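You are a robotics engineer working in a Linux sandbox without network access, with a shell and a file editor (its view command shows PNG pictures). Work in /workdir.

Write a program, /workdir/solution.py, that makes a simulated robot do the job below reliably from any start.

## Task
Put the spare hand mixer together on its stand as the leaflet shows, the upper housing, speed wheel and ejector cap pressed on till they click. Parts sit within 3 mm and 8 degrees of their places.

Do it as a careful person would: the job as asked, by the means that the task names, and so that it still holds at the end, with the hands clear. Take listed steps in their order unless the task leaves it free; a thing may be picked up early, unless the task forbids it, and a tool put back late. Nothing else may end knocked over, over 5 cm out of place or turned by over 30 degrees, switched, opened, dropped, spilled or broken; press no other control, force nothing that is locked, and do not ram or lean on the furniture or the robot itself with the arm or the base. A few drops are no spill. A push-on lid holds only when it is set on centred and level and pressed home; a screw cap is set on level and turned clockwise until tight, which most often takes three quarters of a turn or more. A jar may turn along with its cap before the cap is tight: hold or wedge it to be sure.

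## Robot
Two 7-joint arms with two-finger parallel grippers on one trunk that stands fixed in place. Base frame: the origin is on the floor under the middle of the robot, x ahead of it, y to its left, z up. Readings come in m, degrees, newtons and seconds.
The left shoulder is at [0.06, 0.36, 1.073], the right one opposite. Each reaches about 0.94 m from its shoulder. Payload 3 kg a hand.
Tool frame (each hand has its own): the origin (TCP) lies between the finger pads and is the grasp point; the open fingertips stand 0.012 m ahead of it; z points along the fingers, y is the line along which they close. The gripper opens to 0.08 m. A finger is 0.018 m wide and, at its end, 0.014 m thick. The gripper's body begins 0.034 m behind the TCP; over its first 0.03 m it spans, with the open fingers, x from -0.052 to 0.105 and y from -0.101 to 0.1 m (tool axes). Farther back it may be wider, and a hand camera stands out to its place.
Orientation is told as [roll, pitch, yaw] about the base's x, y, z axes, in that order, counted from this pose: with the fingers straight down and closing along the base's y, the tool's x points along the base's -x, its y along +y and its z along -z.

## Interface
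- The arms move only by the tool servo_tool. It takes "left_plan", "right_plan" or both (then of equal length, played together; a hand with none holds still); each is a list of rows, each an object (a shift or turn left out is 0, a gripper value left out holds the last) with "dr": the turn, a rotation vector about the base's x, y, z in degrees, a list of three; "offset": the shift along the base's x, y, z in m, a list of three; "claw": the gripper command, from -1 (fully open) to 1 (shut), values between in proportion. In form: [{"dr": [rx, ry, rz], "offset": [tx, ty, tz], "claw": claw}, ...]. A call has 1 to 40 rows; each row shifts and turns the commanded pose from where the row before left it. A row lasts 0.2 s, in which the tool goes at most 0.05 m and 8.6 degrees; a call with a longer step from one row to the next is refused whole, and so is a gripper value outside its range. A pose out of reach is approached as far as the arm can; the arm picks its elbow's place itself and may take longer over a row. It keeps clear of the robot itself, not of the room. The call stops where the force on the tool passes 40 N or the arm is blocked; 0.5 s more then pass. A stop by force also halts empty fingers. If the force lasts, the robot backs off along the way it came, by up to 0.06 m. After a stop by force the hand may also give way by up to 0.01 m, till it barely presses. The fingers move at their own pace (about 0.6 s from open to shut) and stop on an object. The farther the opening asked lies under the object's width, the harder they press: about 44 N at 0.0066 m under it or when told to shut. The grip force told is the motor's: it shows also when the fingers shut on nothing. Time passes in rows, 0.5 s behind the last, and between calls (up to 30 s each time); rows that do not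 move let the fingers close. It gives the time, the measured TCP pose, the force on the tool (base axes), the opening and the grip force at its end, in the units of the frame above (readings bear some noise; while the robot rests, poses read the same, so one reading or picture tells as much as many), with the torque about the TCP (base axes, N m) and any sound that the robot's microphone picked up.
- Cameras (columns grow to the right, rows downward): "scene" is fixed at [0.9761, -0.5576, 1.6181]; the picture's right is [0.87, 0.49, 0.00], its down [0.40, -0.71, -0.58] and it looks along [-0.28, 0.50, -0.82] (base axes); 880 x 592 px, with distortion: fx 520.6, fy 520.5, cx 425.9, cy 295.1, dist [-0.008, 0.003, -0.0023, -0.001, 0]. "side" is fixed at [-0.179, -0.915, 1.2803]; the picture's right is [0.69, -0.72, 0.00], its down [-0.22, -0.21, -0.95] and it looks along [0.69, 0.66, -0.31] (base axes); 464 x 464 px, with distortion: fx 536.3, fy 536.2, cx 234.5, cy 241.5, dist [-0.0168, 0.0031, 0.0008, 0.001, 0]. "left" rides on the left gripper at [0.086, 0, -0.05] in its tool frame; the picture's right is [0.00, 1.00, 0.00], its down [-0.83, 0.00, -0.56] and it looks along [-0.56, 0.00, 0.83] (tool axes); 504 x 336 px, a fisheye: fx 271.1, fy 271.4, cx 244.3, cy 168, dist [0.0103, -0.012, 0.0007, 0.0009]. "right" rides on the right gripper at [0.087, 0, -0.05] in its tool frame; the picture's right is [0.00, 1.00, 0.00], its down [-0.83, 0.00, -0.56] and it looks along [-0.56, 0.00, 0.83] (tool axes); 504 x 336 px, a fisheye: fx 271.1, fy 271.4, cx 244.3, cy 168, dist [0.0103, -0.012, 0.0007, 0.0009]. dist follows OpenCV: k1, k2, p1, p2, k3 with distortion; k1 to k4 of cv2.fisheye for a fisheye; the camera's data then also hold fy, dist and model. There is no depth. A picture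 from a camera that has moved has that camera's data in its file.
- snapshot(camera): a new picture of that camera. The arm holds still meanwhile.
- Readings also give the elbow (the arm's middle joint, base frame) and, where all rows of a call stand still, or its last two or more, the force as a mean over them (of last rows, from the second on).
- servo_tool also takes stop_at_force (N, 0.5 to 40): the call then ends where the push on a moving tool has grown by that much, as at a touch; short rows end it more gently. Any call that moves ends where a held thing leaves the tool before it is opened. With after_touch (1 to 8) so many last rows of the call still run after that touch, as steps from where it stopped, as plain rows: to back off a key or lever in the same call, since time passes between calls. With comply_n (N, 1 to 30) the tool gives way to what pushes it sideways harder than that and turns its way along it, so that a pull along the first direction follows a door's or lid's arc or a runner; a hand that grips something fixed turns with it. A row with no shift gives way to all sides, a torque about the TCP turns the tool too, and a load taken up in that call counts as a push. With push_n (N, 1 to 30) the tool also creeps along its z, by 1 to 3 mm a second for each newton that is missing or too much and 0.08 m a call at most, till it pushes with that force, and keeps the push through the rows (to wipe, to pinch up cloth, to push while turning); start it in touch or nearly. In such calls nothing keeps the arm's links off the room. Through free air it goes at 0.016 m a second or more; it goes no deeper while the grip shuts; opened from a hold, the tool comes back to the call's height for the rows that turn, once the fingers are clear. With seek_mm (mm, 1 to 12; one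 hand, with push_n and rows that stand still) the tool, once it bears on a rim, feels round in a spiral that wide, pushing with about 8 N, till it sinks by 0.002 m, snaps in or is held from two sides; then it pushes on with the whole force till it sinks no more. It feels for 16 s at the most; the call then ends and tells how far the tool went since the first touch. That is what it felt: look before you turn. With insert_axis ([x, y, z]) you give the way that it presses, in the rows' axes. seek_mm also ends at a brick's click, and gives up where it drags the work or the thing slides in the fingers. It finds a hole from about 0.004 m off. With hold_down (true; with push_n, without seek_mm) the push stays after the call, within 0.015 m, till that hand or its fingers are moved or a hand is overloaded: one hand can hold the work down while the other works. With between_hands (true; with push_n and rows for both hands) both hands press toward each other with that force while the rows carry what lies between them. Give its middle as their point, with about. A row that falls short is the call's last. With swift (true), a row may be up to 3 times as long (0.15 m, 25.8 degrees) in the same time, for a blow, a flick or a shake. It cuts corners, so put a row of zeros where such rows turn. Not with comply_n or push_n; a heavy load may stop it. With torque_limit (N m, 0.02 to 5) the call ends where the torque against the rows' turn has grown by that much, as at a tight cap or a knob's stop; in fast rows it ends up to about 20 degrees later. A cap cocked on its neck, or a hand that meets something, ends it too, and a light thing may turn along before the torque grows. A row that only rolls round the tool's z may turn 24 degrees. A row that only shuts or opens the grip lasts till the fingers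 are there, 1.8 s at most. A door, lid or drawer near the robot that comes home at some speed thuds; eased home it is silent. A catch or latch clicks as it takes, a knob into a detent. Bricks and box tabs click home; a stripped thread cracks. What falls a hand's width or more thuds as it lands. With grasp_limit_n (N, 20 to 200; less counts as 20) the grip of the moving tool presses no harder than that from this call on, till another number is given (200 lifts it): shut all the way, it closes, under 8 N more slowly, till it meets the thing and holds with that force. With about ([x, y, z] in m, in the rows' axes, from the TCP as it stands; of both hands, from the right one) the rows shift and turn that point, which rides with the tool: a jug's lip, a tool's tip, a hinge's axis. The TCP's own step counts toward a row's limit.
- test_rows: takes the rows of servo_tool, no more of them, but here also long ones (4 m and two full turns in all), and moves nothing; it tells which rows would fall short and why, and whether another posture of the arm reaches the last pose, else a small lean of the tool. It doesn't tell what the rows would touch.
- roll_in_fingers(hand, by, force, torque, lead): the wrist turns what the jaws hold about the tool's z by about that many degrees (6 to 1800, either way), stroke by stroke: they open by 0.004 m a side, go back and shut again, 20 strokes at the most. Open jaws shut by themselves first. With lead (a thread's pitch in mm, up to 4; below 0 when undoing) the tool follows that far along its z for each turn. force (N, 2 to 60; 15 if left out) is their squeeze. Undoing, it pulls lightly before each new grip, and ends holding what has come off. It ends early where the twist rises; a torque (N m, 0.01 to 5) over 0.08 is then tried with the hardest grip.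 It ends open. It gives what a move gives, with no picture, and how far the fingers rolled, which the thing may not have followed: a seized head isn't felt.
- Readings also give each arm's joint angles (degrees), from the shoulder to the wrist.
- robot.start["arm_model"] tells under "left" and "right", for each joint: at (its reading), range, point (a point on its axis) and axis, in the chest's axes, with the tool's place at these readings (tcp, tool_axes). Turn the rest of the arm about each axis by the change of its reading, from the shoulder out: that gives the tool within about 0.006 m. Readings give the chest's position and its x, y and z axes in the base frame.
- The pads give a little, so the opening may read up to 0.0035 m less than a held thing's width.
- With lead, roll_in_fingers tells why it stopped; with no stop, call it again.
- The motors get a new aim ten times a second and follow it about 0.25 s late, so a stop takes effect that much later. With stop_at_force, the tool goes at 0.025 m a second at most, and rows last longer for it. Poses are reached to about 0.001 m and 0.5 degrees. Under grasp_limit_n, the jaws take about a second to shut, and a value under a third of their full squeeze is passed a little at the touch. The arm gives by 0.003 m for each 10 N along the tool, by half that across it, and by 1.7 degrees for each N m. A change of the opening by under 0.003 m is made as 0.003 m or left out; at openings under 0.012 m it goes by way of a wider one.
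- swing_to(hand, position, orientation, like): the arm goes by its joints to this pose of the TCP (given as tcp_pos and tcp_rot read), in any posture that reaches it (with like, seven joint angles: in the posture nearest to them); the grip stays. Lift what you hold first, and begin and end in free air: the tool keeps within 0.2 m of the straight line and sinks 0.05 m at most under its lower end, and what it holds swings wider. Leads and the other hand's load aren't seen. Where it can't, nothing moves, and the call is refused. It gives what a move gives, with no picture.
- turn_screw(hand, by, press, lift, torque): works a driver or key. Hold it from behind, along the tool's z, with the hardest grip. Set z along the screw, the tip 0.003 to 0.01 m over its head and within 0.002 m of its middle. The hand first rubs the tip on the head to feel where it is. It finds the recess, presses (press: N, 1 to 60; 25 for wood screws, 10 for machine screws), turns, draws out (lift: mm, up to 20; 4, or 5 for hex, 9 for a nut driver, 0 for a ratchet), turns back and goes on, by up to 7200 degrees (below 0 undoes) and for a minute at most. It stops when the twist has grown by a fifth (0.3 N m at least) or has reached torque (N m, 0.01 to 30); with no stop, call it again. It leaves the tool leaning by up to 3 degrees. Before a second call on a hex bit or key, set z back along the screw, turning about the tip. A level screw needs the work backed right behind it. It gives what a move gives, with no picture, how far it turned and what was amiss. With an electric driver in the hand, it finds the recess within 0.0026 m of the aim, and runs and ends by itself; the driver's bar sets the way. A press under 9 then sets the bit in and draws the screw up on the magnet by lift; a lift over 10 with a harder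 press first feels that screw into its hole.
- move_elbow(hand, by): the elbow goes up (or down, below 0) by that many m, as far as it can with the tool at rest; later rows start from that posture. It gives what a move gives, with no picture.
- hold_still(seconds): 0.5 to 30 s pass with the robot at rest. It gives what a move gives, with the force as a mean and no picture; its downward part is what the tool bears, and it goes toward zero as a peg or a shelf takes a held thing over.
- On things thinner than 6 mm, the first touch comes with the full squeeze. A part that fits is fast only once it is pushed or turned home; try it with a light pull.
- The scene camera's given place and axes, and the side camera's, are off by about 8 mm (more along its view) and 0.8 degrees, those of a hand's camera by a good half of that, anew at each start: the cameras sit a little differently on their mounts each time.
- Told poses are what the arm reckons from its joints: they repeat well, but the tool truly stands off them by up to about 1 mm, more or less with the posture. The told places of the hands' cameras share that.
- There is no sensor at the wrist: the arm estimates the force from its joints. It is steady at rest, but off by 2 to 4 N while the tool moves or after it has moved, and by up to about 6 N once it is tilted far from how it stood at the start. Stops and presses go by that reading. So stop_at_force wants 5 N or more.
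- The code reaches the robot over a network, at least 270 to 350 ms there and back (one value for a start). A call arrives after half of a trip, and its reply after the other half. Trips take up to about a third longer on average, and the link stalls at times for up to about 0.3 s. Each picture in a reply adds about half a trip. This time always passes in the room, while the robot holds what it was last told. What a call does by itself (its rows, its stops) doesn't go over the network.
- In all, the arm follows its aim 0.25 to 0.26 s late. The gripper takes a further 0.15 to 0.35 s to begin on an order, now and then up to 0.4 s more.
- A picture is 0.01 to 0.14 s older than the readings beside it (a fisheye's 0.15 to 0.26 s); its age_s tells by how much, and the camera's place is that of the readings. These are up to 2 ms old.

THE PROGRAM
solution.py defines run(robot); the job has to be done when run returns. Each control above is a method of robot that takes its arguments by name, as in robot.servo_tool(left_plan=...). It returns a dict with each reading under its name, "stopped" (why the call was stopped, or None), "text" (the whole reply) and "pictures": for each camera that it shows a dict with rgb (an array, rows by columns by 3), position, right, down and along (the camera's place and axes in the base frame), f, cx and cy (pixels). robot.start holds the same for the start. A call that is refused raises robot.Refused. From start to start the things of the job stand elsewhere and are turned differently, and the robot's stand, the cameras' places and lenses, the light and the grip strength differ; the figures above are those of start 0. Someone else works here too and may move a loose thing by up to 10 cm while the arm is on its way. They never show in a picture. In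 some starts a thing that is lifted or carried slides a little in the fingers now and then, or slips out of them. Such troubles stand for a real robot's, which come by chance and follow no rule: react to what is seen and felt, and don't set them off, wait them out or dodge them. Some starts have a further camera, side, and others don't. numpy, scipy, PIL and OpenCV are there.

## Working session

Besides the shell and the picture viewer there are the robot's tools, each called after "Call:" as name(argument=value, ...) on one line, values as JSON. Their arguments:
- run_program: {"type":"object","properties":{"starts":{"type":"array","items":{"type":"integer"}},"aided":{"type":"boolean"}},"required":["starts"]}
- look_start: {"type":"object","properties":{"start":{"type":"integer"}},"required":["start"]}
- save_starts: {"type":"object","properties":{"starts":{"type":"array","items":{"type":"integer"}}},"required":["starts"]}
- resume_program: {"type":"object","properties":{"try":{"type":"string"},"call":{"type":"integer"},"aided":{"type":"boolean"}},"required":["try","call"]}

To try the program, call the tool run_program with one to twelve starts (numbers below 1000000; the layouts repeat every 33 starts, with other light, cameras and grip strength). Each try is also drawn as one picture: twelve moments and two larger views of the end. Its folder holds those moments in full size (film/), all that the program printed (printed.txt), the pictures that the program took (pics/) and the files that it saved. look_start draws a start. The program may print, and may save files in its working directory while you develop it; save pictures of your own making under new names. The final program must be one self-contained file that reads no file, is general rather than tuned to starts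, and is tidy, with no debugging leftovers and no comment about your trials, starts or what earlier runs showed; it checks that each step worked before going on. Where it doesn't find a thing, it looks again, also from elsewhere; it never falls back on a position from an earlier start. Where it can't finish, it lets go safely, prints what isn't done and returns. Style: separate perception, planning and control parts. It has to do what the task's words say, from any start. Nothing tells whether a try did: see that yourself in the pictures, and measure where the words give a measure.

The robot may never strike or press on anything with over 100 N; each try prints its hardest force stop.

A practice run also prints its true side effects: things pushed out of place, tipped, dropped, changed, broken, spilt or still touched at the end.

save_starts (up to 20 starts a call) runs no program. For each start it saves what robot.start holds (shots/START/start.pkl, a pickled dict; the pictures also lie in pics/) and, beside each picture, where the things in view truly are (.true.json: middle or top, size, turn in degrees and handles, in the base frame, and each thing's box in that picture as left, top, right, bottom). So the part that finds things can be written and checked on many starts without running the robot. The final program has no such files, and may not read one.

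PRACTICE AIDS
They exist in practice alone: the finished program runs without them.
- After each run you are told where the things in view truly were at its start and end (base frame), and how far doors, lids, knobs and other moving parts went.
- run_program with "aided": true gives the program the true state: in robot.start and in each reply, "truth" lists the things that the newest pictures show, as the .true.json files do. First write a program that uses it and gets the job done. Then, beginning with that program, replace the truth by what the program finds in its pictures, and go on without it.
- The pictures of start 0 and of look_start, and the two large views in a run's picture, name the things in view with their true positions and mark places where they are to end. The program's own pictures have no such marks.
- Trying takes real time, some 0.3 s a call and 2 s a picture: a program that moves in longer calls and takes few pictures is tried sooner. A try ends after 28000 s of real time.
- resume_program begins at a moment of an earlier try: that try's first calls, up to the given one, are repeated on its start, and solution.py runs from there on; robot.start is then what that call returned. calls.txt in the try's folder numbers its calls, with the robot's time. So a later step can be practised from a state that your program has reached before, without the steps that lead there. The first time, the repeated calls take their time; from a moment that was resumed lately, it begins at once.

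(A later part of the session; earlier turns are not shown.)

Call:
run_program(starts=[477,478,479,480])

```text
start 477: the program ran to its end; ended at 902 s after 357 calls; force stops 0; side effects: none; picture: runs/044_start477/film.png
truly, at the start (base frame, m): lower mixer housing middle [0.691, 0.219, 0.757], turned -88.0 degrees; worm wheel middle [0.799, 0.213, 0.77], turned -77.0 degrees; brush holder middle [0.581, -0.319, 0.758], turned -82.0 degrees; spare beater middle [0.865, 0.274, 0.819], turned -77.0 degrees; worm wheel middle [0.812, 0.154, 0.77], turned -77.0 degrees; brush holder middle [0.575, -0.384, 0.758], turned -73.0 degrees; spare beater middle [0.882, 0.195, 0.819], turned -77.0 degrees; mixer motor middle [0.652, -0.024, 0.758], turned -81.0 degrees; speed switch middle [0.689, -0.482, 0.759], turned -54.0 degrees; ejector yoke middle [0.644, -0.19, 0.752], turned -54.0 degrees; ejector spring middle [0.787, 0.267, 0.756], turned -77.0 degrees; upper mixer housing middle [0.827, -0.408, 0.791], turned -91.0 degrees; speed wheel middle [0.689, -0.344, 0.747], turned -97.0 degrees; ejector cap middle [0.723, -0.414, 0.749], turned -107.0 degrees; drying board middle [0.844, 0.197, 0.756], turned -77.0 degrees; mixer stand middle [0.764, -0.106, 0.763], turned -90.0 degrees
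truly, at the end (base frame, m): lower mixer housing middle [0.764, -0.089, 0.777], turned -90.0 degrees; worm wheel middle [0.746, -0.039, 0.788], turned -76.0 degrees; brush holder middle [0.745, -0.123, 0.782], turned -90.0 degrees; spare beater middle [0.737, -0.208, 0.831], turned 180.0 degrees; worm wheel middle [0.781, -0.039, 0.788], turned -88.0 degrees; brush holder middle [0.784, -0.123, 0.782], turned -89.0 degrees; spare beater middle [0.793, -0.208, 0.831], turned 179.0 degrees; mixer motor middle [0.764, -0.086, 0.782], turned -90.0 degrees; speed switch middle [0.765, -0.164, 0.783], turned -90.0 degrees; ejector yoke middle [0.765, -0.039, 0.81], turned -89.0 degrees; ejector spring middle [0.764, -0.039, 0.815], turned -138.0 degrees; upper mixer housing middle [0.764, -0.089, 0.84], turned -90.0 degrees; speed wheel middle [0.764, -0.069, 0.889], turned -11.0 degrees; ejector cap middle [0.764, -0.033, 0.891], turned 60.0 degrees
Done: the mixer is assembled.

start 478: the program ran to its end; ended at 867 s after 352 calls; force stops 0; side effects: none; picture: runs/044_start478/film.png
truly, at the start (base frame, m): lower mixer housing middle [0.677, 0.183, 0.757], turned -99.0 degrees; worm wheel middle [0.802, 0.248, 0.77], turned -78.0 degrees; brush holder middle [0.72, -0.274, 0.758], turned -103.0 degrees; spare beater middle [0.868, 0.308, 0.819], turned -78.0 degrees; worm wheel middle [0.815, 0.189, 0.77], turned -78.0 degrees; brush holder middle [0.601, -0.331, 0.758], turned -78.0 degrees; spare beater middle [0.885, 0.23, 0.819], turned -78.0 degrees; mixer motor middle [0.624, -0.121, 0.758], turned -96.0 degrees; speed switch middle [0.657, -0.332, 0.759], turned -60.0 degrees; ejector yoke middle [0.594, -0.224, 0.752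], turned -88.0 degrees; ejector spring middle [0.79, 0.301, 0.756], turned -78.0 degrees; upper mixer housing middle [0.853, -0.35, 0.791], turned -110.0 degrees; speed wheel middle [0.594, -0.284, 0.747], turned -95.0 degrees; ejector cap middle [0.645, -0.404, 0.749], turned -112.0 degrees; drying board middle [0.846, 0.232, 0.756], turned -78.0 degrees; mixer stand middle [0.764, -0.106, 0.763], turned -90.0 degrees
truly, at the end (base frame, m): lower mixer housing middle [0.764, -0.089, 0.777], turned -90.0 degrees; worm wheel middle [0.746, -0.039, 0.788], turned -75.0 degrees; brush holder middle [0.784, -0.123, 0.782], turned -91.0 degrees; spare beater middle [0.736, -0.208, 0.831], turned -180.0 degrees; worm wheel middle [0.781, -0.039, 0.788], turned -104.0 degrees; brush holder middle [0.744, -0.123, 0.782], turned -89.0 degrees; spare beater middle [0.793, -0.208, 0.831], turned -177.0 degrees; mixer motor middle [0.764, -0.087, 0.782], turned -90.0 degrees; speed switch middle [0.765, -0.164, 0.783], turned -90.0 degrees; ejector yoke middle [0.764, -0.04, 0.81], turned -89.0 degrees; upper mixer housing middle [0.764, -0.089, 0.84], turned -90.0 degrees; speed wheel middle [0.764, -0.069, 0.889], turned -5.0 degrees; ejector cap middle [0.764, -0.033, 0.891], turned 49.0 degrees
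Done: the mixer is assembled.

start 479: the program ran to its end; ended at 1061 s after 416 calls; force stops 0; side effects: none; picture: runs/044_start479/film.png
truly, at the start (base frame, m): lower mixer housing middle [0.648, 0.178, 0.757], turned -72.0 degrees; worm wheel middle [0.758, 0.28, 0.77], turned -90.0 degrees; brush holder middle [0.666, -0.181, 0.758], turned -70.0 degrees; spare beater middle [0.835, 0.325, 0.819], turned -90.0 degrees; worm wheel middle [0.757, 0.22, 0.77], turned -90.0 degrees; brush holder middle [0.667, -0.315, 0.758], turned -56.0 degrees; spare beater middle [0.834, 0.245, 0.819], turned -90.0 degrees; mixer motor middle [0.641, -0.049, 0.758], turned -91.0 degrees; speed switch middle [0.662, -0.422, 0.759], turned -81.0 degrees; ejector yoke middle [0.622, -0.263, 0.752], turned -98.0 degrees; ejector spring middle [0.758, 0.335, 0.756], turned -90.0 degrees; upper mixer housing middle [0.866, -0.376, 0.791], turned -90.0 degrees; speed wheel middle [0.595, -0.185, 0.747], turned -129.0 degrees; ejector cap middle [0.789, -0.389, 0.749], turned -57.0 degrees; mixer stand middle [0.764, -0.106, 0.763], turned -90.0 degrees; drying board middle [0.797, 0.255, 0.756], turned -90.0 degrees
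truly, at the end (base frame, m): lower mixer housing middle [0.764, -0.089, 0.777], turned -90.0 degrees; worm wheel middle [0.747, -0.039, 0.788], turned -105.0 degrees; brush holder middle [0.745, -0.123, 0.782], turned -90.0 degrees; spare beater middle [0.736, -0.208, 0.831], turned 180.0 degrees; worm wheel middle [0.782, -0.039, 0.788], turned -140.0 degrees; brush holder middle [0.784, -0.122, 0.782], turned -90.0 degrees; spare beater middle [0.792, -0.208, 0.831], turned -180.0 degrees; mixer motor middle [0.764, -0.086, 0.782], turned -90.0 degrees; speed switch middle [0.765, -0.163, 0.783], turned -91.0 degrees; ejector yoke middle [0.764, -0.04, 0.81], turned -89.0 degrees; ejector spring middle [0.764, -0.039, 0.815], turned -119.0 degrees; upper mixer housing middle [0.764, -0.089, 0.84], turned -90.0 degrees; speed wheel middle [0.764, -0.069, 0.889], turned -38.0 degrees; ejector cap middle [0.764, -0.033, 0.891], turned 46.0 degrees
Setback: the motor is not where it was.
Done: the mixer is assembled.

start 480: the program ran to its end; ended at 926 s after 339 calls; force stops 0; side effects: none; picture: runs/044_start480/film.png
truly, at the start (base frame, m): lower mixer housing middle [0.634, 0.193, 0.757], turned -104.0 degrees; worm wheel middle [0.796, 0.233, 0.77], turned -78.0 degrees; brush holder middle [0.647, -0.296, 0.758], turned -96.0 degrees; spare beater middle [0.862, 0.293, 0.819], turned -78.0 degrees; worm wheel middle [0.809, 0.174, 0.77], turned -78.0 degrees; brush holder middle [0.6, -0.26, 0.758], turned -109.0 degrees; spare beater middle [0.879, 0.215, 0.819], turned -78.0 degrees; mixer motor middle [0.629, -0.002, 0.758], turned -98.0 degrees; speed switch middle [0.738, -0.504, 0.759], turned -76.0 degrees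; ejector yoke middle [0.629, -0.172, 0.752], turned -129.0 degrees; ejector spring middle [0.785, 0.287, 0.756], turned -78.0 degrees; upper mixer housing middle [0.817, -0.38, 0.791], turned -83.0 degrees; speed wheel middle [0.731, -0.268, 0.747], turned -93.0 degrees; ejector cap middle [0.721, -0.393, 0.749], turned -92.0 degrees; mixer stand middle [0.764, -0.106, 0.763], turned -90.0 degrees; drying board middle [0.841, 0.217, 0.756], turned -78.0 degrees
truly, at the end (base frame, m): lower mixer housing middle [0.765, -0.089, 0.777], turned -90.0 degrees; worm wheel middle [0.747, -0.039, 0.788], turned -81.0 degrees; brush holder middle [0.785, -0.123, 0.782], turned -90.0 degrees; spare beater middle [0.736, -0.208, 0.831], turned 178.0 degrees; worm wheel middle [0.782, -0.039, 0.788], turned -88.0 degrees; brush holder middle [0.746, -0.122, 0.782], turned -90.0 degrees; spare beater middle [0.792, -0.208, 0.831], turned -180.0 degrees; mixer motor middle [0.765, -0.086, 0.782], turned -90.0 degrees; speed switch middle [0.765, -0.163, 0.783], turned -90.0 degrees; ejector yoke middle [0.765, -0.039, 0.81], turned -90.0 degrees; upper mixer housing middle [0.765, -0.089, 0.84], turned -90.0 degrees; speed wheel middle [0.765, -0.069, 0.889], turned -68.0 degrees; ejector cap middle [0.764, -0.033, 0.891], turned 68.0 degrees
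Setback: the lower housing has slipped out.
Setback: the motor is not where it was.
Done: the mixer is assembled.
```

```bash
cd /workdir && export OMP_NUM_THREADS=1 OPENBLAS_NUM_THREADS=1 && python springs.py '04[34]' && cmp solution.py old/final43.py && cmp solution.py runs/044_start480/solution.py && echo same
```

```text
same
```

View /workdir/view/a.png

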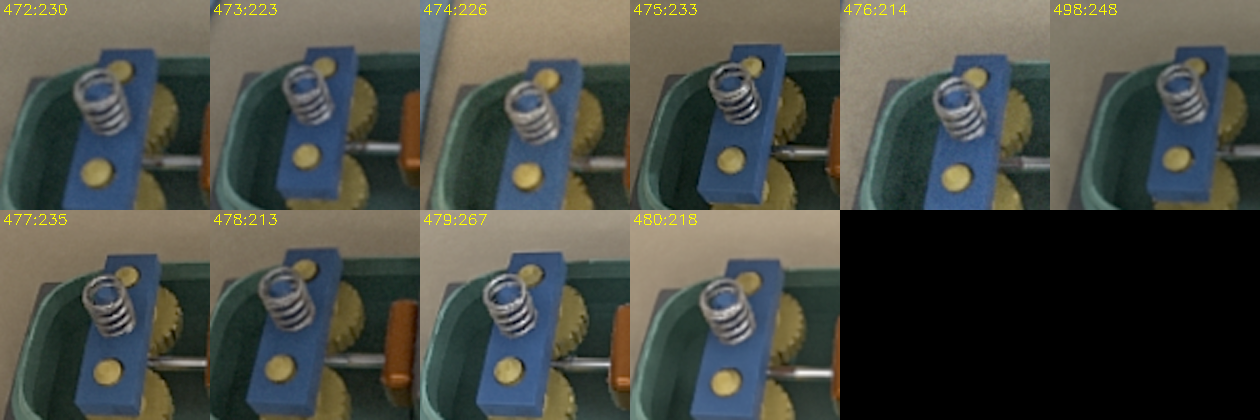

